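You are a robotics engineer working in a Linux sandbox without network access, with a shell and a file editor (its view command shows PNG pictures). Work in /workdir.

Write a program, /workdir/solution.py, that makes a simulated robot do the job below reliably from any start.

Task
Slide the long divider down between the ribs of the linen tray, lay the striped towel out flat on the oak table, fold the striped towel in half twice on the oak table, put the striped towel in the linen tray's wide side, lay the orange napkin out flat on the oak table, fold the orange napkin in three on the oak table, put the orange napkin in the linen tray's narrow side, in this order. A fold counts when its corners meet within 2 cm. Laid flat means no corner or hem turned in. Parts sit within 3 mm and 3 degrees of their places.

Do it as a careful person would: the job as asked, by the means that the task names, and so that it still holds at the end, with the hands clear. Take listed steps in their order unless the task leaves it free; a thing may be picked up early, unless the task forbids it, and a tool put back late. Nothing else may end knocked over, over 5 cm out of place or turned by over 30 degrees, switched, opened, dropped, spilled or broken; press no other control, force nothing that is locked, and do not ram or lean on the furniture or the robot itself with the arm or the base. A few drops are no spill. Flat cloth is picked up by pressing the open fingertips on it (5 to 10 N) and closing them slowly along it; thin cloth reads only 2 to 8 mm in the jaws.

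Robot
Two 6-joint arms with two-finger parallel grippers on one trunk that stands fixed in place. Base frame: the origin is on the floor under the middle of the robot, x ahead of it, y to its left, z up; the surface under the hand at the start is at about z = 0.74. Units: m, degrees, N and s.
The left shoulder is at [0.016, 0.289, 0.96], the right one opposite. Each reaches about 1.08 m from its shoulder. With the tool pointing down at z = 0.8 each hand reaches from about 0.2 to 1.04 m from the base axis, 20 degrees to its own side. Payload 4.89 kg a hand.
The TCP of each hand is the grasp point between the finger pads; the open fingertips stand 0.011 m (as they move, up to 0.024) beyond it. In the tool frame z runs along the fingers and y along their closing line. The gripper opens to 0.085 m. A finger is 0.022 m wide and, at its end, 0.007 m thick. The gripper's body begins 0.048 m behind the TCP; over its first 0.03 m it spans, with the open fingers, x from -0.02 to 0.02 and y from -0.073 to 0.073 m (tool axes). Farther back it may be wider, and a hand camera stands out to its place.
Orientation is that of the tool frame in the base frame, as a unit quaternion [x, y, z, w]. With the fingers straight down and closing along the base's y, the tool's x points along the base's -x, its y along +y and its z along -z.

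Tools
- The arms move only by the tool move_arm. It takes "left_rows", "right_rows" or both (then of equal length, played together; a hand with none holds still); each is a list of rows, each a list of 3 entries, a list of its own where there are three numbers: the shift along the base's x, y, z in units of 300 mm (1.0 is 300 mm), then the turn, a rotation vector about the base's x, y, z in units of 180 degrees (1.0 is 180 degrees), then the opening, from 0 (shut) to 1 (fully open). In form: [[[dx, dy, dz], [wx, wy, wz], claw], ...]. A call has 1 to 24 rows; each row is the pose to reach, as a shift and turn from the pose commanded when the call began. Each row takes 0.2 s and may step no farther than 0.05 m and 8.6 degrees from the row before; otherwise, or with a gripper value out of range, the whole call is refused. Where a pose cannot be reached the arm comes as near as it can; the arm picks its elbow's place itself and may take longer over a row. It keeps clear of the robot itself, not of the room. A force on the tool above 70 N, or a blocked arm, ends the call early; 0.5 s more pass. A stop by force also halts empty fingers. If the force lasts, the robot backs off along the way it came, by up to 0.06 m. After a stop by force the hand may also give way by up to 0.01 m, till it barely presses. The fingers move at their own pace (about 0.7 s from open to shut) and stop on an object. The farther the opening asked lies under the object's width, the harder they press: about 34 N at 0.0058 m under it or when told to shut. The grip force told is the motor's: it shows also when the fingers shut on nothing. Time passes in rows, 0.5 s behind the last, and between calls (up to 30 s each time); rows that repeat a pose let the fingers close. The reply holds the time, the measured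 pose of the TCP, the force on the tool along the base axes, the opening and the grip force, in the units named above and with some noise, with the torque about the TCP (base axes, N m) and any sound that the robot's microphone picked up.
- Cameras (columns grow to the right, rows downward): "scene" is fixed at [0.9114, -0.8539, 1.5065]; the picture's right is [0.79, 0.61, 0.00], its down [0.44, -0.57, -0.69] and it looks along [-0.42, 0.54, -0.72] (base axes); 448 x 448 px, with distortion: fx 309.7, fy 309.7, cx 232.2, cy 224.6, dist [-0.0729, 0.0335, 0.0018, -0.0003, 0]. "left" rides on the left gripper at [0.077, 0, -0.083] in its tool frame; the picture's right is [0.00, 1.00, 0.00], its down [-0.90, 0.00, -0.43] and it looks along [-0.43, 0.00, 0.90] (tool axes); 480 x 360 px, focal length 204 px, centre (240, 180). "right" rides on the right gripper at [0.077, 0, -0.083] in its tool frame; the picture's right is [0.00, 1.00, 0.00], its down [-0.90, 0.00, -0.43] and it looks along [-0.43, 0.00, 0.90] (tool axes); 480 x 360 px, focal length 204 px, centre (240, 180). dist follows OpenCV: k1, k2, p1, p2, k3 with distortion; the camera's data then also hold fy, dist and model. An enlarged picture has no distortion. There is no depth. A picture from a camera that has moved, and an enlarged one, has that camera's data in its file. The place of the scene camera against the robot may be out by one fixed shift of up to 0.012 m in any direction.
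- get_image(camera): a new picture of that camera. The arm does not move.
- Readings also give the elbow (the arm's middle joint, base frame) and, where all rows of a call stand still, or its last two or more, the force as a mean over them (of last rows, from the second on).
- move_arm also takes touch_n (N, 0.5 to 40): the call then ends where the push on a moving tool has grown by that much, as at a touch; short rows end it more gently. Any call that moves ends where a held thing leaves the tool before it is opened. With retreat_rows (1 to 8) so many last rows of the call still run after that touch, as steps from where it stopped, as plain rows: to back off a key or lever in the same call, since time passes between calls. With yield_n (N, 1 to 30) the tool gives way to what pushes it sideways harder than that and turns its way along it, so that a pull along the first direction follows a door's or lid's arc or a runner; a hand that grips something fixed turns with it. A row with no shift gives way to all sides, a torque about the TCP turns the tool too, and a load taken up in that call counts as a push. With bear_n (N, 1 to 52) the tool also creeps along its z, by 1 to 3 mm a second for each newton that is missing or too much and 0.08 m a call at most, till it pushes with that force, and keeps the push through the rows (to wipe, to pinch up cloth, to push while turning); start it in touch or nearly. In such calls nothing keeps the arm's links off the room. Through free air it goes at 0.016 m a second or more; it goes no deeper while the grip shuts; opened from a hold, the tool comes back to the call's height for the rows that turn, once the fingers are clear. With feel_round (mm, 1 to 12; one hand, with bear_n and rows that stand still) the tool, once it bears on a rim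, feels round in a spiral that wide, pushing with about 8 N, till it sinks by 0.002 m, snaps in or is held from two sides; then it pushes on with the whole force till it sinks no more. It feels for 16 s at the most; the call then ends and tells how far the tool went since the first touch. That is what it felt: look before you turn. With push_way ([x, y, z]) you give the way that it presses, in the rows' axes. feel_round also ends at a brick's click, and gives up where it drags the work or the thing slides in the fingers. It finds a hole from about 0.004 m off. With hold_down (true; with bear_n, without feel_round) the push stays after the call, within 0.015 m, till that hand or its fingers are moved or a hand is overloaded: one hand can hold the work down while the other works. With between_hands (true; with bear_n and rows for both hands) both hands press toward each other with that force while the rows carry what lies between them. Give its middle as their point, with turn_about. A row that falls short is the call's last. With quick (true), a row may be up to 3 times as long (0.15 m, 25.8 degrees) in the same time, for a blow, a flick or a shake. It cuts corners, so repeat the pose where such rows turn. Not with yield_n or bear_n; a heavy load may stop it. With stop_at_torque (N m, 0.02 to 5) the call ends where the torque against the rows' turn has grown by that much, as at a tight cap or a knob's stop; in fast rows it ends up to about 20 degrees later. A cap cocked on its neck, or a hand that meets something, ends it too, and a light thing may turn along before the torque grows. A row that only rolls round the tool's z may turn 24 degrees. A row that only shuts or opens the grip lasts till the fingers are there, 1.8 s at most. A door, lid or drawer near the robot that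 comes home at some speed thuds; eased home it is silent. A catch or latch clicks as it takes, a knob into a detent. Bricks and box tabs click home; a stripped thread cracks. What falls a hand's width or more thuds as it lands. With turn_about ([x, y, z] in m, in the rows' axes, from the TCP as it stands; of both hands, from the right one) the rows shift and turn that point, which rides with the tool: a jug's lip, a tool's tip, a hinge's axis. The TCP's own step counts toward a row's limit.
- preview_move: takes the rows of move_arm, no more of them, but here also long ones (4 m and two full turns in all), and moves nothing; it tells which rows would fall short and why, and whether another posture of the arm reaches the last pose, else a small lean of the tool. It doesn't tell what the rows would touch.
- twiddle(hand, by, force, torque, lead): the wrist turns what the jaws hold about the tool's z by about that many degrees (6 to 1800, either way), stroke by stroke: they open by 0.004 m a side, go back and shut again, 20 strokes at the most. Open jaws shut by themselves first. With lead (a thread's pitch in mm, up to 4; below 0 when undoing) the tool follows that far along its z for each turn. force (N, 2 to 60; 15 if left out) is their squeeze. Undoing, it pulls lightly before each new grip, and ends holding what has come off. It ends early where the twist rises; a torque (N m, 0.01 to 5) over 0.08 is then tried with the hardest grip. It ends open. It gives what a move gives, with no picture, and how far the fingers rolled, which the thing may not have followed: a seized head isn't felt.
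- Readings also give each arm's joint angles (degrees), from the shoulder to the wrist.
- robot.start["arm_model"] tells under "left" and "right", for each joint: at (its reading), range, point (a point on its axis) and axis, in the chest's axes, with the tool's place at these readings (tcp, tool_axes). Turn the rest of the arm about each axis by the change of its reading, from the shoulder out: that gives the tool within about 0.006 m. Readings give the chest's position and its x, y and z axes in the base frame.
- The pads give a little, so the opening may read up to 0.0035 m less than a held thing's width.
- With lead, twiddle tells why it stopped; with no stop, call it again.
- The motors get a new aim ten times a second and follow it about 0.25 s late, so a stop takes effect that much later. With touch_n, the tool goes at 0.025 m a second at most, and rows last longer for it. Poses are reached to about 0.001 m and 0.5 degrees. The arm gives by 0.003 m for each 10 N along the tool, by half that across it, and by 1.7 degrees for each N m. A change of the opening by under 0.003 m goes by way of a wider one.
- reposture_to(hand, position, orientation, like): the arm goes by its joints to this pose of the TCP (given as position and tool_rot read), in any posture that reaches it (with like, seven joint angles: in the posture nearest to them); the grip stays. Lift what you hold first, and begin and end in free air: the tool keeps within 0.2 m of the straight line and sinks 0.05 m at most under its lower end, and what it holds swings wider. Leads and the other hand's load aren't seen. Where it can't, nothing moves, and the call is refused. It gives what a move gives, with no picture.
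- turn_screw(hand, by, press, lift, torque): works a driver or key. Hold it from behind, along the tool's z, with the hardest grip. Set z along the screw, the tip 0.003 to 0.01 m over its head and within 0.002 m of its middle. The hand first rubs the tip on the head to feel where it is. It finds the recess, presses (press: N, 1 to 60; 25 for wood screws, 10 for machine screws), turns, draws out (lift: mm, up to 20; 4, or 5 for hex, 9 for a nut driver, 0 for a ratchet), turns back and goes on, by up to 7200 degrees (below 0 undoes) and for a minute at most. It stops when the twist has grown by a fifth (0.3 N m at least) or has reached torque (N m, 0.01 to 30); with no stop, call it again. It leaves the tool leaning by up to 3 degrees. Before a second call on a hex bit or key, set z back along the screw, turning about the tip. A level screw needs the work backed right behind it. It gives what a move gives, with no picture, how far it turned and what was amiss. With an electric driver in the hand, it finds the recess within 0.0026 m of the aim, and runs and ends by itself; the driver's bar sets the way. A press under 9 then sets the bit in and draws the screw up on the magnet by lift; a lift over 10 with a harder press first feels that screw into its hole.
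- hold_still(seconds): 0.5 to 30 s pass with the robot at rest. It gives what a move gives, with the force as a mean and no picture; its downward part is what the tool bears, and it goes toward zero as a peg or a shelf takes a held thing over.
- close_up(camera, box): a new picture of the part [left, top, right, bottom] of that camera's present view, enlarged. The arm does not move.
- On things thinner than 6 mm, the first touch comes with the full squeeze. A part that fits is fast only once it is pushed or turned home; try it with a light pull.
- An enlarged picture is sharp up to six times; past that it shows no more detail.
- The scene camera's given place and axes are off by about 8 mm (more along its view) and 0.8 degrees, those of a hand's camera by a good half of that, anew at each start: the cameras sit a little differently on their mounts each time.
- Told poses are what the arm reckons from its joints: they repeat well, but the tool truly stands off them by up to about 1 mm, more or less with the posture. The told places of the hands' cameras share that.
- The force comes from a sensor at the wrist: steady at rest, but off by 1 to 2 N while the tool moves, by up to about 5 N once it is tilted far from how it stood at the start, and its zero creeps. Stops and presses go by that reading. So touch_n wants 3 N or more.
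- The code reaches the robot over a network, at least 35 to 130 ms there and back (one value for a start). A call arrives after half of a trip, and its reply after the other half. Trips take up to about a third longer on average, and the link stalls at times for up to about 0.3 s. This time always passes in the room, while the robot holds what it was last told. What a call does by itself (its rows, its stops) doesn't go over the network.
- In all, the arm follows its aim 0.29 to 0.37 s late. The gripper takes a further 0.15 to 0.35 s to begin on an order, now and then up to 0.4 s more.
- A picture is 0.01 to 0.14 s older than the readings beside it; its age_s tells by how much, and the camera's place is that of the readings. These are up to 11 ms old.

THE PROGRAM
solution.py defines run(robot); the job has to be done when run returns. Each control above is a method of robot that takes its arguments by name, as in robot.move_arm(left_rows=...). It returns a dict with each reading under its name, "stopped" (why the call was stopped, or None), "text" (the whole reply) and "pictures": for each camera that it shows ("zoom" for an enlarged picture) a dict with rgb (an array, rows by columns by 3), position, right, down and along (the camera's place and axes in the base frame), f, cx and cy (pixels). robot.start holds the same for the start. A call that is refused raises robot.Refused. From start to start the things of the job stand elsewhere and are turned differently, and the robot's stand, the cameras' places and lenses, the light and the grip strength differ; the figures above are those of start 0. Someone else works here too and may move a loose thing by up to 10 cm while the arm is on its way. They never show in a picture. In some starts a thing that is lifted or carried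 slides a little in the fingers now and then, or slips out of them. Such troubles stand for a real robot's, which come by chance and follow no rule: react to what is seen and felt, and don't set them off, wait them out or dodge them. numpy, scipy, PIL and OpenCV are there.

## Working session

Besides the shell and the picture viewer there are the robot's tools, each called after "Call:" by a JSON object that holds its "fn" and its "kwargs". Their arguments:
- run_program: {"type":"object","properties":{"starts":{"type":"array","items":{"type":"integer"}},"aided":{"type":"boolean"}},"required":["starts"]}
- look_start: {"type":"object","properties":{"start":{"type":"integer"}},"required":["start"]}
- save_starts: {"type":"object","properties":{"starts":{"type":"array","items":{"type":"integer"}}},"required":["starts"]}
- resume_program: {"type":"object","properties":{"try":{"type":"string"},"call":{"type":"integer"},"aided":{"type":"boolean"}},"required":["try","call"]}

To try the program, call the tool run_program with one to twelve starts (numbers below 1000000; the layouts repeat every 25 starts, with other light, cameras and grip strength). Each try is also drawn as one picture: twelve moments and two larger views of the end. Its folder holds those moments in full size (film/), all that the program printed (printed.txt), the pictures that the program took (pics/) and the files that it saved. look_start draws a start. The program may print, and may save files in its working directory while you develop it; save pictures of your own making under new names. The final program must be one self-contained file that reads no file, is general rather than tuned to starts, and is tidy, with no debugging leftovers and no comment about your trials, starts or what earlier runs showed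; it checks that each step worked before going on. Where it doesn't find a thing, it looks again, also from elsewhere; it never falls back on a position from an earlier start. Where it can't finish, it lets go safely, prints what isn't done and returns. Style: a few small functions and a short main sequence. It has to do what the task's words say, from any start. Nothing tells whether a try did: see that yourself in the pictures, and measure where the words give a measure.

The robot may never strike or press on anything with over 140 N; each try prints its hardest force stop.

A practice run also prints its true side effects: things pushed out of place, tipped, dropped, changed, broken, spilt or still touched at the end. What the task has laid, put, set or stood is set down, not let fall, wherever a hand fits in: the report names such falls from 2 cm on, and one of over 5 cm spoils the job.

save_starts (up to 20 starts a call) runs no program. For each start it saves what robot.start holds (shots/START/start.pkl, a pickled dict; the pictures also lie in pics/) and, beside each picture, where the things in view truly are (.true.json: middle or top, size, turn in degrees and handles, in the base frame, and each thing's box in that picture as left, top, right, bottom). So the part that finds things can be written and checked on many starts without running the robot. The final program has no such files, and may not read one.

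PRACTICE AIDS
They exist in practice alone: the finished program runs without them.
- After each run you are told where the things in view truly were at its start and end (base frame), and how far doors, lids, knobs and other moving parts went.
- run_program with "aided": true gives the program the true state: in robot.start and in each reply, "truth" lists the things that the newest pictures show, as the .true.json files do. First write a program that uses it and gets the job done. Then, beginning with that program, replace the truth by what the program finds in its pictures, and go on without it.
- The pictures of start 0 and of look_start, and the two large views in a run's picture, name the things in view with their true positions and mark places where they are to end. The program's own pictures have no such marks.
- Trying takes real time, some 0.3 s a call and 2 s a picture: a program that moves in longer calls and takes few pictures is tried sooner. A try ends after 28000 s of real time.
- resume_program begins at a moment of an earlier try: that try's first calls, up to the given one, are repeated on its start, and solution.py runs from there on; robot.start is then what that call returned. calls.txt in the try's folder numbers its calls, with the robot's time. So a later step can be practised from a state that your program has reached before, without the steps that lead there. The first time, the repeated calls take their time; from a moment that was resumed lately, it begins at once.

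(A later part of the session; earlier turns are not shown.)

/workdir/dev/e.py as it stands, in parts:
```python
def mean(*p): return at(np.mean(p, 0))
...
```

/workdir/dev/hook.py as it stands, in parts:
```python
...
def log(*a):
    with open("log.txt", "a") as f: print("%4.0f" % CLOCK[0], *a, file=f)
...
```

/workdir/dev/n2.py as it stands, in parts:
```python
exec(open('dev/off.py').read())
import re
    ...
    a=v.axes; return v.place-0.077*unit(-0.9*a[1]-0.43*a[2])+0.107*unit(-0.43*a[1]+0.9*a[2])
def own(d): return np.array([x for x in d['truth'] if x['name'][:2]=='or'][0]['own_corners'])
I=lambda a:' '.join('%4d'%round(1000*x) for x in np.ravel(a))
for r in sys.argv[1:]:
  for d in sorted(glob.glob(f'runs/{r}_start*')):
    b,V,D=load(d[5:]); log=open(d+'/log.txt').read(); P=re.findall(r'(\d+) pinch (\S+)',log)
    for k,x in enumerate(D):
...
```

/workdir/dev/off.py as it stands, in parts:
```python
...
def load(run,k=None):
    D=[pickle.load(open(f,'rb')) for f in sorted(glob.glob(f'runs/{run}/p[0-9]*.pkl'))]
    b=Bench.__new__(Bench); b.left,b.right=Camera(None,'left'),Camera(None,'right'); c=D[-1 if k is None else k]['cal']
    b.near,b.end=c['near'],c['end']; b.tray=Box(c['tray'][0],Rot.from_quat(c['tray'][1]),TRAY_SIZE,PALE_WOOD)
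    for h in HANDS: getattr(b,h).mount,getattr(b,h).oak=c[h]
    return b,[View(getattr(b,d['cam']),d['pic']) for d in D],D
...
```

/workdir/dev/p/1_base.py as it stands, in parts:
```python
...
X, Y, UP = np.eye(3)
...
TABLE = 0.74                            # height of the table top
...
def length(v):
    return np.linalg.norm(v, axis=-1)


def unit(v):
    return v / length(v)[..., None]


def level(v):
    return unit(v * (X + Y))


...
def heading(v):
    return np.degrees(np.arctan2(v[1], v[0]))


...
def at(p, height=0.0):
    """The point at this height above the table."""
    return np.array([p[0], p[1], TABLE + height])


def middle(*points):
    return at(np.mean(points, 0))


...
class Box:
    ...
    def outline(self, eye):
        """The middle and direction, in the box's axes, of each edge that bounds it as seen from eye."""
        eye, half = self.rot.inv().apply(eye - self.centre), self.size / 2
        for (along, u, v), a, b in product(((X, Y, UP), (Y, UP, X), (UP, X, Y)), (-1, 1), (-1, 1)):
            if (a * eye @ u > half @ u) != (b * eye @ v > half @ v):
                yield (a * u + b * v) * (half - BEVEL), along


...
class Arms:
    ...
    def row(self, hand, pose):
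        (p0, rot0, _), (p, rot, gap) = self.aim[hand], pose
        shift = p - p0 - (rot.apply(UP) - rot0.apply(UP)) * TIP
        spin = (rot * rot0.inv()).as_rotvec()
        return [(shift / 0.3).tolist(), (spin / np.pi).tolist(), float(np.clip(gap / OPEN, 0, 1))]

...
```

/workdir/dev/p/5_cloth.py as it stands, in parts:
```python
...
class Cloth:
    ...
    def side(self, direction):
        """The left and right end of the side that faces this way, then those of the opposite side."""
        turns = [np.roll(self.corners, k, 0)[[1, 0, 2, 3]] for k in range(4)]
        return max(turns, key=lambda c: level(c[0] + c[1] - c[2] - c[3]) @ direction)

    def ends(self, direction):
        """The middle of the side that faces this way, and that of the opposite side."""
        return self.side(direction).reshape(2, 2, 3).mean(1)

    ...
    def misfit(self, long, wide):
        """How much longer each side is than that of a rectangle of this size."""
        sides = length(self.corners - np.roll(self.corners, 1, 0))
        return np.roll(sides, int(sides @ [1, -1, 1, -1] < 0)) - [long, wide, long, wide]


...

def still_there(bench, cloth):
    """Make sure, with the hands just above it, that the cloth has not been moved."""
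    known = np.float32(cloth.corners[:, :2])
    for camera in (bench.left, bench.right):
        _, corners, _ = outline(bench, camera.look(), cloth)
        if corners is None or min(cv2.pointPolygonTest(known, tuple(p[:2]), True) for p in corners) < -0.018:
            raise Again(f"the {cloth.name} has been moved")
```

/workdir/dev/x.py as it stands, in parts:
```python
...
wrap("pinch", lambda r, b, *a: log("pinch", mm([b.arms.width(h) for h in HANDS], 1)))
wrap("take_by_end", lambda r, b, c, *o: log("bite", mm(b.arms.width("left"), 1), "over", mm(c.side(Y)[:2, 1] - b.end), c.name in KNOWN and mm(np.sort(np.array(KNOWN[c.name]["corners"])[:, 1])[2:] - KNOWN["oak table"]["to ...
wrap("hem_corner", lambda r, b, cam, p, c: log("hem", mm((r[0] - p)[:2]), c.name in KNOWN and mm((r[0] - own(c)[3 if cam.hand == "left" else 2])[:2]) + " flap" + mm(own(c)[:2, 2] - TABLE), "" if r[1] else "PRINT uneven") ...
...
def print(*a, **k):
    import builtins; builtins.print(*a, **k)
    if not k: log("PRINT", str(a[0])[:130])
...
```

```bash
cd /workdir; for d in runs/06[89]_start* runs/076_start*; do echo "${d#runs/}" $(grep -E ' bite ' $d/log.txt | head -1 | cut -c11-) $(grep -E 'DONE fold_across' $d/log.txt | cut -c23-) '|' $(grep -E ' bite ' $d/log.txt | sed -n 2p | cut -c11-) $(grep -E 'DONE stow E' $d/log.txt | awk '{print $4}'); done; grep -A42 'DONE turn_across' runs/076_start54/log.txt | grep -v drift| head -12 | cut -c1-200;  grep -A42 'DONE fold_len' runs/076_start63/log.txt | grep -v drift| head -8 | cut -c1-200
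```

```text
068_start25 2.5 over [25,27] [19,20] E[[2,11],[0,6],[8,3]]max11 | 4.0 over [33,19] [6,30] E[[2,-3],[6,0],[-4,-1]]max10
068_start30 2.4 over [25,23] [19,25] E[[0,10],[-2,9],[6,3]]max10 | 4.1 over [27,23] [11,26] E[[0,-9],[5,-9],[-5,-5]]max12
068_start33 2.2 over [25,23] [19,25] E[[0,4],[-2,5],[8,1]]max10 | 4.1 over [31,23] [13,28] E[[2,2],[8,2],[-3,-1]]max11
068_start36 2.3 over [21,27] [17,18] E[[-1,9],[-2,3],[5,-5]]max15 | 4.1 over [29,23] [14,27] E[[3,-2],[4,1],[-2,4]]max8
068_start39 2.8 over [21,25] [13,15] E[[-5,9],[-4,-1],[13,-1]]max21 | 2.8 over [31,19] [14,28]
068_start4 2.4 over [23,21] [16,22] E[[1,3],[0,4],[7,1]]max7 | 4.4 over [31,17] [12,30] E[[2,2],[4,3],[-3,-2]]max9
068_start41 2.9 over [23,23] [18,25] E[[-1,9],[-3,8],[7,2]]max12 | 4.4 over [27,23] [17,33] E[[4,-5],[8,-5],[-6,-3]]max14
068_start42 2.8 over [21,27] [18,18] E[[2,12],[2,1],[9,0]]max14 | 4.0 over [31,21] [16,27] E[[3,-4],[3,3],[-5,-1]]max9
068_start43 2.2 over [23,21] [16,21] E[[4,1],[3,4],[7,1]]max7 | 4.1 over [31,17] [9,27] E[[-2,1],[0,0],[-4,-3]]max5
068_start47 2.9 over [23,27] [19,19] E[[11,13],[5,5],[9,2]]max17 | 4.4 over [29,17] [15,28] E[[-3,-5],[0,0],[-6,-3]]max7
068_start48 2.5 over [25,21] [19,22] E[[5,3],[5,3],[5,2]]max6 | 4.0 over [33,29] [20,28] E[[-3,3],[-2,4],[-4,-1]]max5
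068_start49 2.9 over [27,13] [20,27] E[[7,7],[6,5],[5,2]]max10 | 4.8 over [29,21] [8,29] E[[-3,-6],[-2,-5],[-4,-3]]max7
069_start25 2.5 over [21,21] [19,23] E[[4,9],[1,9],[7,2]]max9 | 4.0 over [27,21] [10,28] E[[-2,-4],[3,-5],[-5,-3]]max8
069_start30 2.4 over [23,23] [19,24] E[[-1,9],[-3,6],[6,2]]max10 | 3.6 over [31,17] [13,31] E[[2,-5],[7,-2],[-5,0]]max12
069_start33 2.2 over [21,23] [19,23] E[[1,6],[-1,7],[7,1]]max10 | 4.1 over [37,33] [26,46] E[[-1,1],[1,0],[-5,-2]]max6
069_start36 2.3 over [21,23] [17,21] E[[2,6],[-1,5],[7,1]]max9 | 4.1 over [27,21] [16,30] E[[2,1],[7,1],[-3,-1]]max10
069_start39 2.3 over [21,23] [17,24] E[[4,6],[4,9],[8,1]]max9 | 3.9 over [31,21] [16,27] E[[-1,0],[0,-4],[-5,-3]]max6
069_start4 |
069_start41 2.9 over [25,21] [18,24] E[[-3,6],[-4,4],[7,1]]max11 | 4.4 over [27,23] [17,32] E[[5,-3],[9,-2],[-5,-2]]max14
069_start42 2.5 over [23,21] [18,22] E[[2,3],[1,4],[7,1]]max7 | 4.3 over [29,21] [15,29] E[[-1,1],[1,0],[-4,-3]]max6
069_start43 2.2 over [25,23] [18,22] E[[4,1],[2,3],[7,1]]max7 | 4.4 over [33,19] [14,27] E[[-5,3],[-4,-1],[-5,-2]]max6
069_start47 2.9 over [17,21] [13,19] E[[9,1],[3,-3],[9,1]]max9 | 4.4 over [31,13] [4,28] E[[-2,4],[-1,6],[-5,-3]]max10
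069_start48 2.5 over [25,23] [21,25] E[[7,1],[5,3],[7,1]]max7 | 4.0 over [27,23] [13,24] E[[-6,4],[-4,0],[-5,-3]]max7
069_start49 2.9 over [27,23] [22,27] E[[9,4],[6,7],[6,2]]max10 | 4.5 over [23,29] [16,24] E[[-7,7],[-2,5],[-3,-2]]max10
076_start50 2.4 over [21,23] [22,23] E[[-2,4],[-2,4],[6,2]]max8 | 4.0 over [31,21] [17,30] E[[3,2],[6,1],[-4,-3]]max11
076_start52 2.7 over [23,23] [16,22] E[[2,5],[1,4],[7,1]]max7 | 4.4 over [29,21] [14,28] E[[0,-3],[2,-3],[-4,-2]]max6
076_start54 2.7 over [23,19] [13,21] E[[6,10],[-1,33],[11,15]]max33 | 4.3 over [21,29] [16,24] E[[-6,0],[-1,-29],[-14,-13]]max29
076_start55 2.6 over [23,23] [19,24] E[[-1,4],[-4,3],[8,1]]max12 | 3.5 over [33,19] [17,30] E[[3,4],[9,6],[-6,0]]max16
076_start57 2.8 over [23,23] [22,25] E[[1,3],[0,4],[8,2]]max9 | 4.0 over [31,17] [10,28] E[[2,1],[5,1],[-4,1]]max9
076_start59 2.8 over [23,25] [17,20] E[[-2,5],[-5,4],[7,1]]max12 | 3.8 over [29,23] [15,28] E[[3,-2],[9,-2],[-5,-4]]max14
076_start61 2.4 over [23,21] [18,22] E[[3,7],[1,6],[6,1]]max7 | 4.0 over [29,23] [9,26] E[[1,-7],[2,-5],[-3,-3]]max7
076_start62 2.9 over [23,23] [18,24] E[[8,3],[7,4],[8,-1]]max9 | 4.4 over [29,23] [14,28] E[[-6,4],[-6,1],[-6,0]]max7
076_start63 2.3 over [25,19] [13,20] E[[-12,4],[-16,4],[7,2]]max23 | 3.2 over [33,31] [24,36] E[[14,-1],[20,2],[-4,-1]]max24
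076_start64 2.6 over [23,21] [18,23] E[[2,-1],[2,1],[6,2]]max6 | 3.8 over [31,23] [10,28] E[[-1,6],[-3,2],[-4,-3]]max9
076_start65 2.4 over [25,21] [16,22] E[[1,5],[0,5],[6,1]]max7 | 4.1 over [31,17] [12,27] E[[1,-1],[3,-2],[-3,-1]]max6
076_start66 2.4 over [19,23] [17,21] E[[-2,4],[-6,4],[7,1]]max13 | 4.0 over [31,33] [25,39] E[[1,-2],[4,-2],[-9,-3]]max13
 237 DONE turn_across 
 239 see 67 fold_lengthwise s [218,-120] sides [447,305,447,295] own [446,293,445,295] open 1.0 top 4 err [2,15,5,4]
 271 RAISE pinch Again('the striped towel is not pinched well') ['[0.0,2.7]', '[62.4,61.6]', '[60.8,60.8]']
 271 PRINT Trying again: the striped towel is not pinched well.
 284 see 70 fold_lengthwise s [221,-122] sides [447,273,447,280] own [444,271,444,278] open 0.97 top 16 err [2,4,6,4]
 296 pinch [2.4,2.7]
 315 see 73 fold_lengthwise s [203,-97] sides [444,148,446,150] own [447,24,445,19] open 0.53 top 22 err [3,4,3,2]
 315 DONE fold_lengthwise E[[20,-13],[16,-11]]
 336 see 74 bring_over_edge s [111,563] sides [444,142,460,134] own [448,24,446,19] open 0.53 top 22 err [5,3,20,2]
 347 see 75 bring_over_edge s [107,610] sides [446,144,456,136] own [448,24,448,19] open 0.52 top 21 err [6,6,19,2]
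 353   ! stopped in row 13 (left hand): the force on the tool changed by as much as was asked; the commanded pose now lies on the row's line, as far along as the tool got
 361 bite 2.7 over [23,19] [13,21]
 260 DONE fold_lengthwise E[[0,-6],[2,-8]]
 278 see 71 bring_over_edge s [106,562] sides [450,146,456,146] own [449,7,449,7] open 0.53 top 20 err [8,1,2,4]
 291 see 72 bring_over_edge s [106,610] sides [448,148,458,148] own [449,8,449,8] open 0.53 top 20 err [8,3,1,6]
 306 bite 2.3 over [25,19] [13,20]
 322 see 73 fold_across s [101,504] sides [240,160,229,148] own [14,5,23,7] open 0.28 top 23 err [11,10,1,5]
 322 DONE fold_across E[[-12,4],[-16,4],[7,2]]max23
 338 see 74 turn_round s [142,-16] sides [239,161,231,149] own [14,5,24,8] open 0.28 top 23 err [8,9,3,5]
 362 see 75 turn_round s [138,-19] sides [232,146,236,158] own [14,6,24,7] open 0.27 top 23 err [1,6,6,4]
```

```bash
cd /workdir; cat > dev/n3.py <<'E'
exec(open('dev/off.py').read())
import re
nap=Cloth("striped towel", striped, 0.448, 0.29)
def tip(v):
    a=v.axes; return v.place-0.077*unit(-0.9*a[1]-0.43*a[2])+0.107*unit(-0.43*a[1]+0.9*a[2])
def own(d): return np.array([x for x in d['truth'] if x['name'][:2]=='st'][0]['own_corners'])
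I=lambda a:' '.join('%4d'%round(1000*x) for x in np.ravel(a))
for r in sys.argv[1:]:
  for d in sorted(glob.glob(f'runs/{r}_start*')):
    b,V,D=load(d[5:]); log=open(d+'/log.txt').read(); P=re.findall(r'(\d+) pinch (\S+)',log)
    for k,x in enumerate(D):
        if 'still_there' in x['who'] and 'fold_lengthwise' in x['who'] and x['cam']=='left':
            o=own(x); row=[]
            for j in (0,1):
                v=V[k+j]; t=at(tip(v)); n,f=sorted(np.argsort(length(o-t))[:2],key=lambda i:o[i,0]); u=level(o[f]-o[n]); w=np.cross(UP,u)*(1-2*j); sp=outline(b,v,nap)[0]-t
                row+=[(t-(o[n]+o[f])/2)@u,(o[n]-t)@w,(sp[abs(sp@u)<0.02]@w).max(),length(o[f]-o[n])]
            pw=[p for t,p in P if 0<int(t)-x['t']<12]
            print(d[5:].replace('start','').ljust(6),'L',I(row[:4]),'R',I(row[4:]),pw,re.findall('DONE fold_lengthwise (.*)',log))
E
python3 dev/n3.py 068 069 076
```

```text
068_25 L    1   20   13  296 R   -1   18   28  294 [] ['E[[-7,-8],[4,-8]]']
068_25 L    1   18   10  290 R   -2   17   30  294 [] ['E[[-7,-8],[4,-8]]']
068_25 L    0   19   13  290 R    0   18   32  293 [] ['E[[-7,-8],[4,-8]]']
068_25 L    0   20   13  290 R   -1   18   31  294 ['[2.5,1.9]'] ['E[[-7,-8],[4,-8]]']
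068_30 L   -1   16   12  295 R   -3   23   34  296 [] ['E[[-1,-7],[4,-7]]']
068_30 L    0   15   10  290 R   -3   22   32  290 [] ['E[[-1,-7],[4,-7]]']
068_30 L    1   15   11  292 R   -2   22   34  291 [] ['E[[-1,-7],[4,-7]]']
068_30 L   -1   16   13  284 R   -3   22   38  295 [] ['E[[-1,-7],[4,-7]]']
068_30 L    0   16   16  292 R   -3   22   35  289 ['[1.9,1.9]'] ['E[[-1,-7],[4,-7]]']
068_33 L    0   17   13  294 R   -3   20   32  296 [] ['E[[-2,-9],[3,-8]]']
068_33 L    1   16    9  286 R   -1   20   31  292 ['[2.2,2.2]'] ['E[[-2,-9],[3,-8]]']
068_36 L   -2   17   10  293 R   -2   22   33  296 [] ['E[[-9,-8],[-5,-7]]']
068_36 L   -2   19   12  288 R   -3   21   34  293 [] ['E[[-9,-8],[-5,-7]]']
068_36 L   -1   18    8  282 R   -3   22   29  283 [] ['E[[-9,-8],[-5,-7]]']
068_36 L   -1   17    8  282 R   -5   20   32  291 ['[2.0,2.0]'] ['E[[-9,-8],[-5,-7]]']
068_39 L   -2   19   11  293 R   -1   20   30  296 [] ['E[[-43,-7],[-1,-11]]']
068_39 L   -2   18    9  288 R   -2   19   27  290 ['[2.3,2.3]'] ['E[[-43,-7],[-1,-11]]']
068_4  L   -7   16   10  294 R   -3   20   30  296 [] ['E[[-3,-7],[2,-7]]']
068_4  L   -8   17   10  292 R   -2   18   29  289 [] ['E[[-3,-7],[2,-7]]']
068_4  L   -9   17    9  291 R   -3   18   26  287 ['[2.0,2.4]'] ['E[[-3,-7],[2,-7]]']
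068_41 L   -2   17   14  294 R   -3   18   28  296 [] ['E[[-1,-7],[4,-6]]']
068_41 L   -3   15   10  288 R   -2   19   30  292 ['[2.9,2.3]'] ['E[[-1,-7],[4,-6]]']
068_42 L    2   17   11  294 R   -2   19   30  295 [] ['E[[-39,-9],[2,-10]]']
068_42 L   -1   18   11  290 R   -2   18   27  291 [] ['E[[-39,-9],[2,-10]]']
068_42 L    0   19   12  290 R   -2   17   27  293 [] ['E[[-39,-9],[2,-10]]']
068_42 L    1   19   13  289 R   -2   18   28  293 [] ['E[[-39,-9],[2,-10]]']
068_42 L    0   19   12  290 R   -3   18   29  292 [] ['E[[-39,-9],[2,-10]]']
068_42 L   -1   18   12  290 R   -3   18   27  292 ['[2.5,2.5]'] ['E[[-39,-9],[2,-10]]']
068_43 L   -3   21   14  293 R   -1   20   31  295 ['[2.2,2.2]'] ['E[[0,-8],[2,-7]]']
068_47 L   -4   15   10  295 R   -2   19   32  296 ['[2.3,2.3]'] ['E[[-9,-10],[3,-9]]']
068_48 L   -5   21   13  297 R   -1   19   29  296 [] ['E[[-2,-6],[3,-5]]']
068_48 L   -4   20   13  291 R   -2   18   28  292 [] ['E[[-2,-6],[3,-5]]']
068_48 L   -3   18   12  293 R   -3   18   29  291 ['[1.9,1.9]'] ['E[[-2,-6],[3,-5]]']
068_49 L   -2   20   14  292 R   -1   19   33  296 [] ['E[[-3,-7],[3,-6]]']
068_49 L   -3   21   13  289 R    0   18   26  284 ['[2.4,2.4]'] ['E[[-3,-7],[3,-6]]']
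069_25 L   -1   19   12  295 R    0   20   33  296 ['[2.8,2.5]'] ['E[[-2,-8],[2,-7]]']
069_30 L    0   15   13  294 R   -1   20   33  296 ['[2.4,2.4]'] ['E[[-2,-6],[3,-6]]']
069_33 L    0   16   12  294 R   -2   20   32  297 ['[3.0,3.0]'] ['E[[-1,-7],[2,-7]]']
069_36 L   -3   19   14  295 R   -3   21   32  295 ['[2.3,2.0]'] ['E[[-1,-8],[1,-7]]']
069_39 L   -3   18    8  292 R   -1   22   32  295 ['[2.8,2.3]'] ['E[[-1,-8],[1,-8]]']
069_41 L   -2   16   13  295 R   -2   19   30  296 ['[2.9,2.9]'] ['E[[-2,-7],[2,-7]]']
069_42 L    1   17   11  293 R    0   18   29  296 ['[2.8,2.5]'] ['E[[-1,-8],[1,-7]]']
069_43 L   -5   18   13  293 R   -2   20   31  296 ['[3.0,3.0]'] ['E[[0,-6],[2,-7]]']
069_47 L   -7    8   25  290 R   -4   20   31  295 ['[2.9,2.9]'] ['E[[-4,-9],[2,-8]]']
069_48 L   -3   19   12  295 R    0   19   30  295 ['[2.5,2.8]'] ['E[[0,-7],[2,-7]]']
069_49 L   -3   19   11  295 R   -1   20   34  296 ['[2.4,2.4]'] ['E[[-2,-6],[3,-6]]']
076_50 L   -2   15   12  296 R   -3   21   32  295 ['[2.4,2.8]'] ['E[[-2,-5],[2,-7]]']
076_52 L   -1   20   13  294 R   -1   20   32  296 ['[2.7,3.1]'] ['E[[-2,-7],[1,-7]]']
076_54 L   -8   17   11  293 R   -3   21   30  295 [] ['E[[20,-13],[16,-11]]']
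076_54 L   -3   20   13  271 R   -3   16   27  278 ['[2.4,2.7]'] ['E[[20,-13],[16,-11]]']
076_55 L   -1   16   11  293 R   -2   22   34  295 ['[2.6,1.9]'] ['E[[-2,-8],[2,-8]]']
076_57 L    2   17   10  292 R   -1   20   31  296 ['[3.1,2.8]'] ['E[[0,-7],[2,-8]]']
076_59 L   -2   20   12  294 R   -1   19   31  296 ['[2.8,2.8]'] ['E[[-1,-7],[1,-7]]']
076_61 L    0   21   14  294 R    1   19   31  296 ['[2.9,2.9]'] ['E[[-2,-7],[1,-7]]']
076_62 L   -2   19   13  296 R    0   20   31  294 ['[2.3,2.9]'] ['E[[-2,-8],[1,-8]]']
076_63 L   -1   16   12  293 R    2   21   32  296 ['[2.7,2.3]'] ['E[[0,-6],[2,-8]]']
076_64 L   -3   20   13  293 R   -2   15   28  296 ['[2.9,2.9]'] ['E[[-1,-7],[1,-7]]']
076_65 L   -1   18   12  293 R   -1   18   29  297 ['[2.4,2.7]'] ['E[[-1,-7],[2,-6]]']
076_66 L   -3   16   10  293 R   -3   20   33  296 ['[2.4,2.9]'] ['E[[-1,-7],[1,-7]]']
```

```bash
cd /workdir; cat > dev/n4.py <<'E'
exec(open('dev/off.py').read())
def tip(v):
    a=v.axes; return v.place-0.077*unit(-0.9*a[1]-0.43*a[2])+0.107*unit(-0.43*a[1]+0.9*a[2])
def margin(spots,p,d,br=0.012):
    ahead,aside=np.array([d,np.cross(UP,d)])@(spots-p).T
    return 2*ahead[(abs(aside)<br)&(ahead>0)].mean()
for who,cl in (('fold_in_three',Cloth("orange napkin", orange, 0.277, 0.268)),('fold_lengthwise',Cloth("striped towel", striped, 0.448, 0.29))):
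  R=[]
  for d in sorted(glob.glob('runs/069_*')+glob.glob('runs/07[26]_*')):
    b,V,D=load(d[5:])
    for k,x in enumerate(D):
        if 'still_there' in x['who'] and who in x['who'] and x['cam']=='left':
            o=np.array([t for t in x['truth'] if t['name']==cl.name][0]['own_corners']); row=[]; S=outline(b,V[k-1],cl,8)[0]
            for j in (0,1):
                v=V[k+j]; t=at(tip(v)); n,f=((0,3),(1,2))[j] if who[5]=='i' else sorted(np.argsort(length(o-t))[:2],key=lambda i:o[i,0]); u=level(o[f]-o[n]); w=np.cross(UP,u)*(1-2*j); sp=outline(b,v,cl)[0]
                if who[5]=='i': T=(t-o[n])@u; row+=[T,margin(S,t,-u)-T,margin(sp,t,-u)-T]
                else: T=(t-(o[n]+o[f])/2)@u; row+=[T]+[(margin(s,t-w*dd,-u,br)-margin(s,t-w*dd,u,br))/2-T for s,dd,br in ((S,0.02,0.012),(S,0.035,0.025))]
                row+=[margin(sp,t,w),margin(S,t,w)-margin(sp,t,w)]
            R.append(row); break
  R=np.array(R)*1000; print(who,len(R)); print(R.mean(0)); print(R.std(0)); print(abs(R-R.mean(0)).max(0))
E
python3 dev/n4.py
```

```text
fold_in_three 35
[90.  -1.1 -2.  21.1 -0.7 83.1 -1.1 -1.1 26.  -1.7]
[2.9 1.4 1.3 1.7 1.7 2.6 1.2 1.  2.7 0.6]
[7.2 2.3 2.8 4.8 3.3 5.6 2.7 2.1 7.5 1.3]
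fold_lengthwise 23
[-2.   2.5  3.2 11.4 -0.5 -1.4  1.   1.2 30.3 -1.3]
[2.2 1.8 1.9 2.9 1.6 1.3 1.  0.9 1.6 0.8]
[ 6.2  6.5  7.2 12.4  3.7  2.9  2.6  1.8  3.3  1.4]
```

```bash
cd /workdir; cat > dev/n5.py <<'E'
exec(open('dev/off.py').read())
import re
def margin(spots,p,d,br=0.012):
    ahead,aside=np.array([d,np.cross(UP,d)])@(spots-p).T
    return 2*ahead[(abs(aside)<br)&(ahead>0)].mean()
cl=Cloth("striped towel", striped, 0.448, 0.29); R=[]
for d in sorted(glob.glob('runs/06[89]_*')+glob.glob('runs/076_*')):
    log=open(d+'/log.txt').read(); m=re.search(r'DONE fold_across E(.*)max',log)
    if not m or d.endswith(('068_start39','068_start42','076_start54')): continue
    E=np.array(eval(m.group(1))); b,V,D=load(d[5:]); k=[k for k,x in enumerate(D) if 'bring_over_edge' in x['who'] and 'fold_across' in x['who']]
    k=k[-1] if k else int(re.findall(r'see (\d+) bring',log[:m.start()])[-1])
    cl.spots,cl.corners,_=outline(b,V[k],cl,8); a,bb,c,dd=cl.side(Y); g=at([cl.ends(Y)[0][0]-0.012,b.end]); u=level(np.subtract(*cl.ends(Y)))
    o=np.array([t for t in D[k]['truth'] if t['name']==cl.name][0]['own_corners']); o2=np.array([t for t in D[k+1]['truth'] if t['name']==cl.name][0]['own_corners']); tend=[t for x in D for t in x['truth'] if t['name']=='oak table'][0]['top'][1]+0.6
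    over=margin(cl.spots,g-u*0.03,u,0.03)-0.03; q=g-u*0.39; tail=(q-u*margin(cl.spots,q,-u,0.03))[1]
    R.append([int(d[5:8]),int(d.split('start')[1]),E[:2,0].mean(),E[:2,1].mean(),*(1000*np.array([a[1]-b.end,over,c[1]-tail,o[:2,1].mean()-b.end,c[1]-o[3,1],b.end-tend,o2[3,1]-o[3,1],o[:2,2].mean()-TABLE])),np.clip(heading(bb-a)+heading(dd-c),-12,12),float(re.search('bite (\S+)',log).group(1))])
R=np.array(R); print('run start Eu Ev a over c-tail trueover cerr enderr tailmoved z skew bite'); print(R)
for s in ([],[4],[4,5],[4,5,6],[4,7],[4,7,8],[4,7,8,12],[12],[13],[9],[4,5,6,12],[4,5,6,12,13]):
    M=np.c_[np.ones(len(R)),R[:,s]]; c=np.linalg.lstsq(M,R[:,2],rcond=None)[0]; print(s,np.round(c,2).tolist(),'sd %.1f'%(R[:,2]-M@c).std())
E
python3 dev/n5.py 2>&1 | grep -v Warn
```

```text
  R.append([int(d[5:8]),int(d.split('start')[1]),E[:2,0].mean(),E[:2,1].mean(),*(1000*np.array([a[1]-b.end,over,c[1]-tail,o[:2,1].mean()-b.end,c[1]-o[3,1],b.end-tend,o2[3,1]-o[3,1],o[:2,2].mean()-TABLE])),np.clip(heading(bb-a)+heading(dd-c),-12,12),float(re.search('bite (\S+)',log).group(1))])
run start Eu Ev a over c-tail trueover cerr enderr tailmoved z skew bite
[[ 68.   25.    1.    8.5  24.8  24.3  -3.5  25.7  -8.1  -0.2   1.   -3.5   2.4   2.5]
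 [ 68.   30.   -1.    9.5  24.8  23.7  -5.3  24.7  -7.5   1.3   0.   -1.5   0.9   2.4]
 [ 68.   33.   -1.    4.5  24.8  24.   -3.6  24.7  -7.6   0.3   0.   -2.5   0.1   2.2]
 [ 68.   36.   -1.5   6.   20.7  21.8  -5.1  21.5  -7.   -1.    0.    0.    3.3   2.3]
 [ 68.    4.    0.5   3.5  22.8  20.6  -2.6  25.2  -9.6  -1.7   0.    0.    0.9   2.4]
 [ 68.   41.   -2.    8.5  22.8  22.9  -3.1  23.   -5.9   2.    1.   -2.    0.1   2.9]
 [ 68.   43.    3.5   2.5  22.8  22.2  -3.3  26.1 -11.   -3.1   0.    0.5   0.1   2.2]
 [ 68.   47.    8.    9.   22.8  25.   -3.1  26.4 -11.7  -0.9   1.   -2.    2.4   2.9]
 [ 68.   48.    5.    3.   24.7  21.6  -5.1  24.9  -7.9  -1.9   1.   -1.    1.    2.5]
 [ 68.   49.    6.5   6.   26.7  21.1  -7.2  30.5  -9.4  -1.5   0.   -4.   -1.3   2.9]
 [ 69.   25.    2.5   9.   20.7  22.5  -6.5  22.9  -9.4  -0.4   0.    1.5   3.3   2.5]
 [ 69.   30.   -2.    7.5  22.8  22.4  -3.5  22.6  -5.5   1.4   0.   -0.5   1.7   2.4]
 [ 69.   33.    0.    6.5  20.7  20.5  -5.3  20.6  -9.1   0.9   0.    0.5   2.5   2.2]
 [ 69.   36.    0.5   5.5  20.7  21.5  -3.9  22.   -9.4  -0.5   0.    0.5   2.4   2.3]
 [ 69.   39.    4.    7.5  20.8  23.2  -3.9  24.3 -10.7  -0.8   0.   -1.    1.6   2.3]
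 [ 69.   41.   -3.5   5.   24.8  22.8  -2.5  23.5  -6.9   2.    0.    0.5  -0.7   2.9]
 [ 69.   42.    1.5   3.5  22.8  21.7  -4.   24.2  -9.6  -0.7   0.    0.    0.9   2.5]
 [ 69.   43.    3.    2.   24.8  22.8  -2.1  26.1 -10.   -3.1   0.   -0.5  -0.7   2.2]
 [ 69.   47.    6.   -1.   16.8  21.6  -2.4  22.6 -10.9  -1.1   0.   -0.5   2.5   2.9]
 [ 69.   48.    6.    2.   24.7  24.1  -5.6  27.5 -10.9  -2.    1.   -3.    2.5   2.5]
 [ 69.   49.    7.5   5.5  26.8  23.5  -1.7  28.7  -8.6  -1.7   4.   -5.   -1.5   2.9]
 [ 76.   50.   -2.    4.   20.7  21.7  -5.9  21.   -7.    1.    1.   -0.5   4.1   2.4]
 [ 76.   52.    1.5   4.5  22.8  23.6  -2.4  25.9  -9.3  -2.4   0.    0.    0.8   2.7]
 [ 76.   55.   -2.5   3.5  22.7  22.8  -4.5  21.8  -8.8   1.2   0.   -2.    2.5   2.6]
 [ 76.   57.    0.5   3.5  22.7  22.9  -3.5  23.8  -8.2   0.7   0.   -3.    1.7   2.8]
 [ 76.   59.   -3.5   4.5  22.8  24.   -3.6  25.8 -10.2  -1.3   5.   -1.    2.4   2.8]
 [ 76.   61.    2.    6.5  22.7  21.9  -3.4  24.8  -7.7  -0.8   0.    1.    0.1   2.4]
 [ 76.   62.    7.5   3.5  22.8  23.5  -5.1  25.7 -12.6  -1.7   0.   -3.    1.7   2.9]
 [ 76.   63.  -14.    4.   24.8  19.6  -3.6  18.6  -6.    1.9   5.    1.   -0.7   2.3]
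 [ 76.   64.    2.    0.   22.8  21.2  -3.6  26.4  -9.7  -1.9   0.   -1.5   0.8   2.6]
 [ 76.   65.    0.5   5.   24.8  21.4  -3.5  24.9  -9.3  -1.4   0.    0.5  -1.5   2.4]
 [ 76.   66.   -4.    4.   18.7  20.6  -3.5  21.4  -6.9   1.1   5.   -1.    3.3   2.4]]
[] [1.02] sd 4.3
[4] [-1.74, 0.12] sd 4.3
[4, 5] [-28.09, -0.11, 1.41] sd 4.0
[4, 5, 6] [-31.14, -0.11, 1.47, -0.45] sd 3.9
[4, 7] [-18.45, -1.09, 1.82] sd 2.4
[4, 7, 8] [-21.87, -0.77, 1.43, -0.65] sd 2.2
[4, 7, 8, 12] [-24.57, -0.67, 1.45, -0.64, 0.21] sd 2.2
[12] [1.1, -0.07] sd 4.3
[13] [-14.07, 5.95] sd 4.1
[9] [-0.01, -1.99] sd 3.2
[4, 5, 6, 12] [-25.66, -1.16, 2.24, -1.3, -1.83] sd 3.7
[4, 5, 6, 12, 13] [-30.05, -1.06, 1.96, -1.27, -1.64, 3.35] sd 3.6
```

```bash
cd /workdir; cat > dev/n6.py <<'E'
exec(open('dev/off.py').read())
import re
for cl in (Cloth("orange napkin", orange, 0.277, 0.268),Cloth("striped towel", striped, 0.448, 0.29)):
  R=[]
  for d in sorted(glob.glob('runs/06[89]_*')+glob.glob('runs/07[56]_*')):
    log=open(d+'/log.txt').read(); b=None
    for k,sides,own,op in re.findall(r'see (\d+) (?:pull_out|fold_in_three) %s \S+ sides (\S+) own (\S+) open (\S+)'%cl.name[0],log):
        if float(op)<0.95: continue
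        if b is None: b,V,D=load(d[5:])
        cl.spots,cl.corners,_=outline(b,V[int(k)],cl,8); mf=cl.misfit(cl.long,cl.wide)
        if mf.min()<-0.016: continue
        ang=[(length(cl.spots-c)<0.025).sum()*4e-6/(np.pi*0.025**2)*360 for c in cl.corners]
        R.append((sum(eval(own)),int(mf.sum()*1000),int(mf.min()*1000),int(max(ang)),d[5:].replace('start',''),k,own,op))
  R.sort(); print(cl.name,len(R)); [print(*r) for r in R[:12]]; A=np.array([r[:4] for r in R[12:]]); print(np.percentile(A,[0,5,50,95,100],axis=0))
E
python3 dev/n6.py
```

```text
orange napkin 97
1051 -20 -11 120 076_61 102 [267,249,261,274] 0.98
1052 -20 -13 123 076_61 110 [269,252,259,272] 0.98
1066 -21 -12 90 068_25 125 [252,266,275,273] 0.99
1070 -19 -11 89 068_33 99 [256,267,275,272] 0.98
1074 -10 -13 84 068_47 98 [258,269,275,272] 0.99
1075 -7 -9 90 068_49 136 [268,266,268,273] 1.0
1076 -6 -8 91 068_49 130 [264,268,272,272] 1.0
1077 0 -8 90 068_49 133 [261,264,278,274] 1.0
1078 -12 -5 93 068_30 113 [268,262,276,272] 0.99
1078 -10 -7 88 068_30 112 [268,262,276,272] 0.99
1078 -5 -4 93 069_49 116 [271,262,277,268] 0.98
1078 -5 -4 93 069_49 117 [271,262,277,268] 0.98
[[1079.   -12.   -13.    84. ]
 [1080.    -9.6   -8.    85.2]
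 [1084.    -2.    -5.    90. ]
 [1092.8    4.8   -3.    96. ]
 [1097.    11.    -2.    96. ]]
striped towel 32
1439 -14 -14 93 069_47 65 [446,290,412,291] 0.99
1462 -8 -14 92 068_47 67 [448,292,447,275] 0.99
1463 -8 -14 94 068_42 65 [448,292,447,276] 1.0
1463 -7 -11 94 069_42 65 [447,292,447,277] 1.0
1467 -11 -6 90 068_36 71 [448,286,448,285] 1.0
1470 -5 -10 94 069_30 67 [447,293,448,282] 1.0
1473 -3 -6 88 068_30 67 [447,293,448,285] 1.0
1473 0 -2 91 068_49 83 [448,288,448,289] 1.0
1474 2 -2 95 068_33 65 [447,293,447,287] 1.0
1476 -6 -6 96 069_39 73 [448,287,449,292] 1.0
1476 -2 -2 88 076_55 69 [446,287,449,294] 1.0
1476 0 0 89 068_25 85 [447,291,449,289] 1.0
[[1477.    -1.    -2.    88. ]
 [1477.    -1.    -2.    88. ]
 [1478.     4.    -2.    91.5]
 [1481.     7.1    0.    94.2]
 [1481.     9.     0.    99. ]]
```

```bash
cd /workdir; python3 - <<'E'
s=open('dev/n6.py').read()
s=s.replace("        R.append(","""        a,bb,c,dd=cl.side(X); L=[]
        for f,n,sg in ((a,c,-1),(bb,dd,1)):
            u=level(f-n); p=middle(f,n)+np.cross(UP,u)*sg*0.018; L.append(round(1000*(margin(cl.spots,p,u)+margin(cl.spots,p,-u)-cl.long)))
        o=eval(own); R.append((o[0]+o[2],*L,round(1000*(length(a-c)-cl.long)),round(1000*(length(bb-dd)-cl.long)),d[5:].replace('start',''),k,own,op))
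        0 and (""").replace("r[:4]","r[:5]")
s=s.replace("for cl in","""def margin(spots,p,d,br=0.01):
    ahead,aside=np.array([d,np.cross(UP,d)])@(spots-p).T
    return np.sort(ahead[abs(aside)<br])[-20:].mean()+0.002
for cl in""")
open('dev/n7.py','w').write(s)
E
python3 dev/n7.py
```

```text
orange napkin 97
527 -21 -4 -22 -3 068_25 125 [252,266,275,273] 0.99
528 -7 -6 -9 -15 076_61 102 [267,249,261,274] 0.98
528 -5 -8 -5 -15 076_61 110 [269,252,259,272] 0.98
531 -21 -6 -21 -2 068_33 99 [256,267,275,272] 0.98
533 -15 -4 -13 -1 068_47 98 [258,269,275,272] 0.99
536 -10 -6 -11 -2 068_49 130 [264,268,272,272] 1.0
536 -7 -8 -6 -7 068_49 136 [268,266,268,273] 1.0
538 -8 -8 -7 -6 068_43 102 [268,270,270,272] 1.0
539 -11 1 -13 3 068_49 133 [261,264,278,274] 1.0
539 -9 -3 -9 -1 068_49 127 [264,268,275,274] 0.99
541 -15 1 -14 3 068_43 108 [261,266,280,272] 1.0
542 -9 -1 -8 0 068_43 105 [266,269,276,271] 1.0
[[543.   -8.   -6.   -9.   -5. ]
 [545.   -7.   -3.8  -7.   -3. ]
 [549.   -5.   -1.   -5.    1. ]
 [551.   -3.    1.8  -3.    4. ]
 [552.   -3.    2.    1.    5. ]]
striped towel 32
858 -1 -15 0 -14 069_47 65 [446,290,412,291] 0.99
893 -1 0 0 0 069_25 76 [445,293,448,292] 1.0
894 -1 -2 -2 0 076_63 65 [447,292,447,291] 1.0
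894 -1 -1 -2 0 076_52 65 [446,292,448,294] 1.0
894 -1 -1 0 0 069_36 67 [446,293,448,290] 1.0
894 0 0 -2 0 076_61 67 [446,292,448,295] 1.0
894 0 1 0 0 069_43 65 [446,290,448,293] 1.0
894 0 2 0 2 068_33 65 [447,293,447,287] 1.0
894 1 0 2 0 068_48 68 [447,295,447,290] 1.0
894 1 1 0 0 069_42 65 [447,292,447,277] 1.0
895 -2 0 -2 0 076_55 69 [446,287,449,294] 1.0
895 -2 0 0 0 076_65 65 [447,293,448,291] 1.0
[[895.   -2.   -1.   -2.   -2. ]
 [895.   -1.   -0.   -2.   -0.1]
 [895.5   0.    0.    0.    2. ]
 [897.    2.    2.    2.    4. ]
 [897.    2.    2.    2.    4. ]]
```

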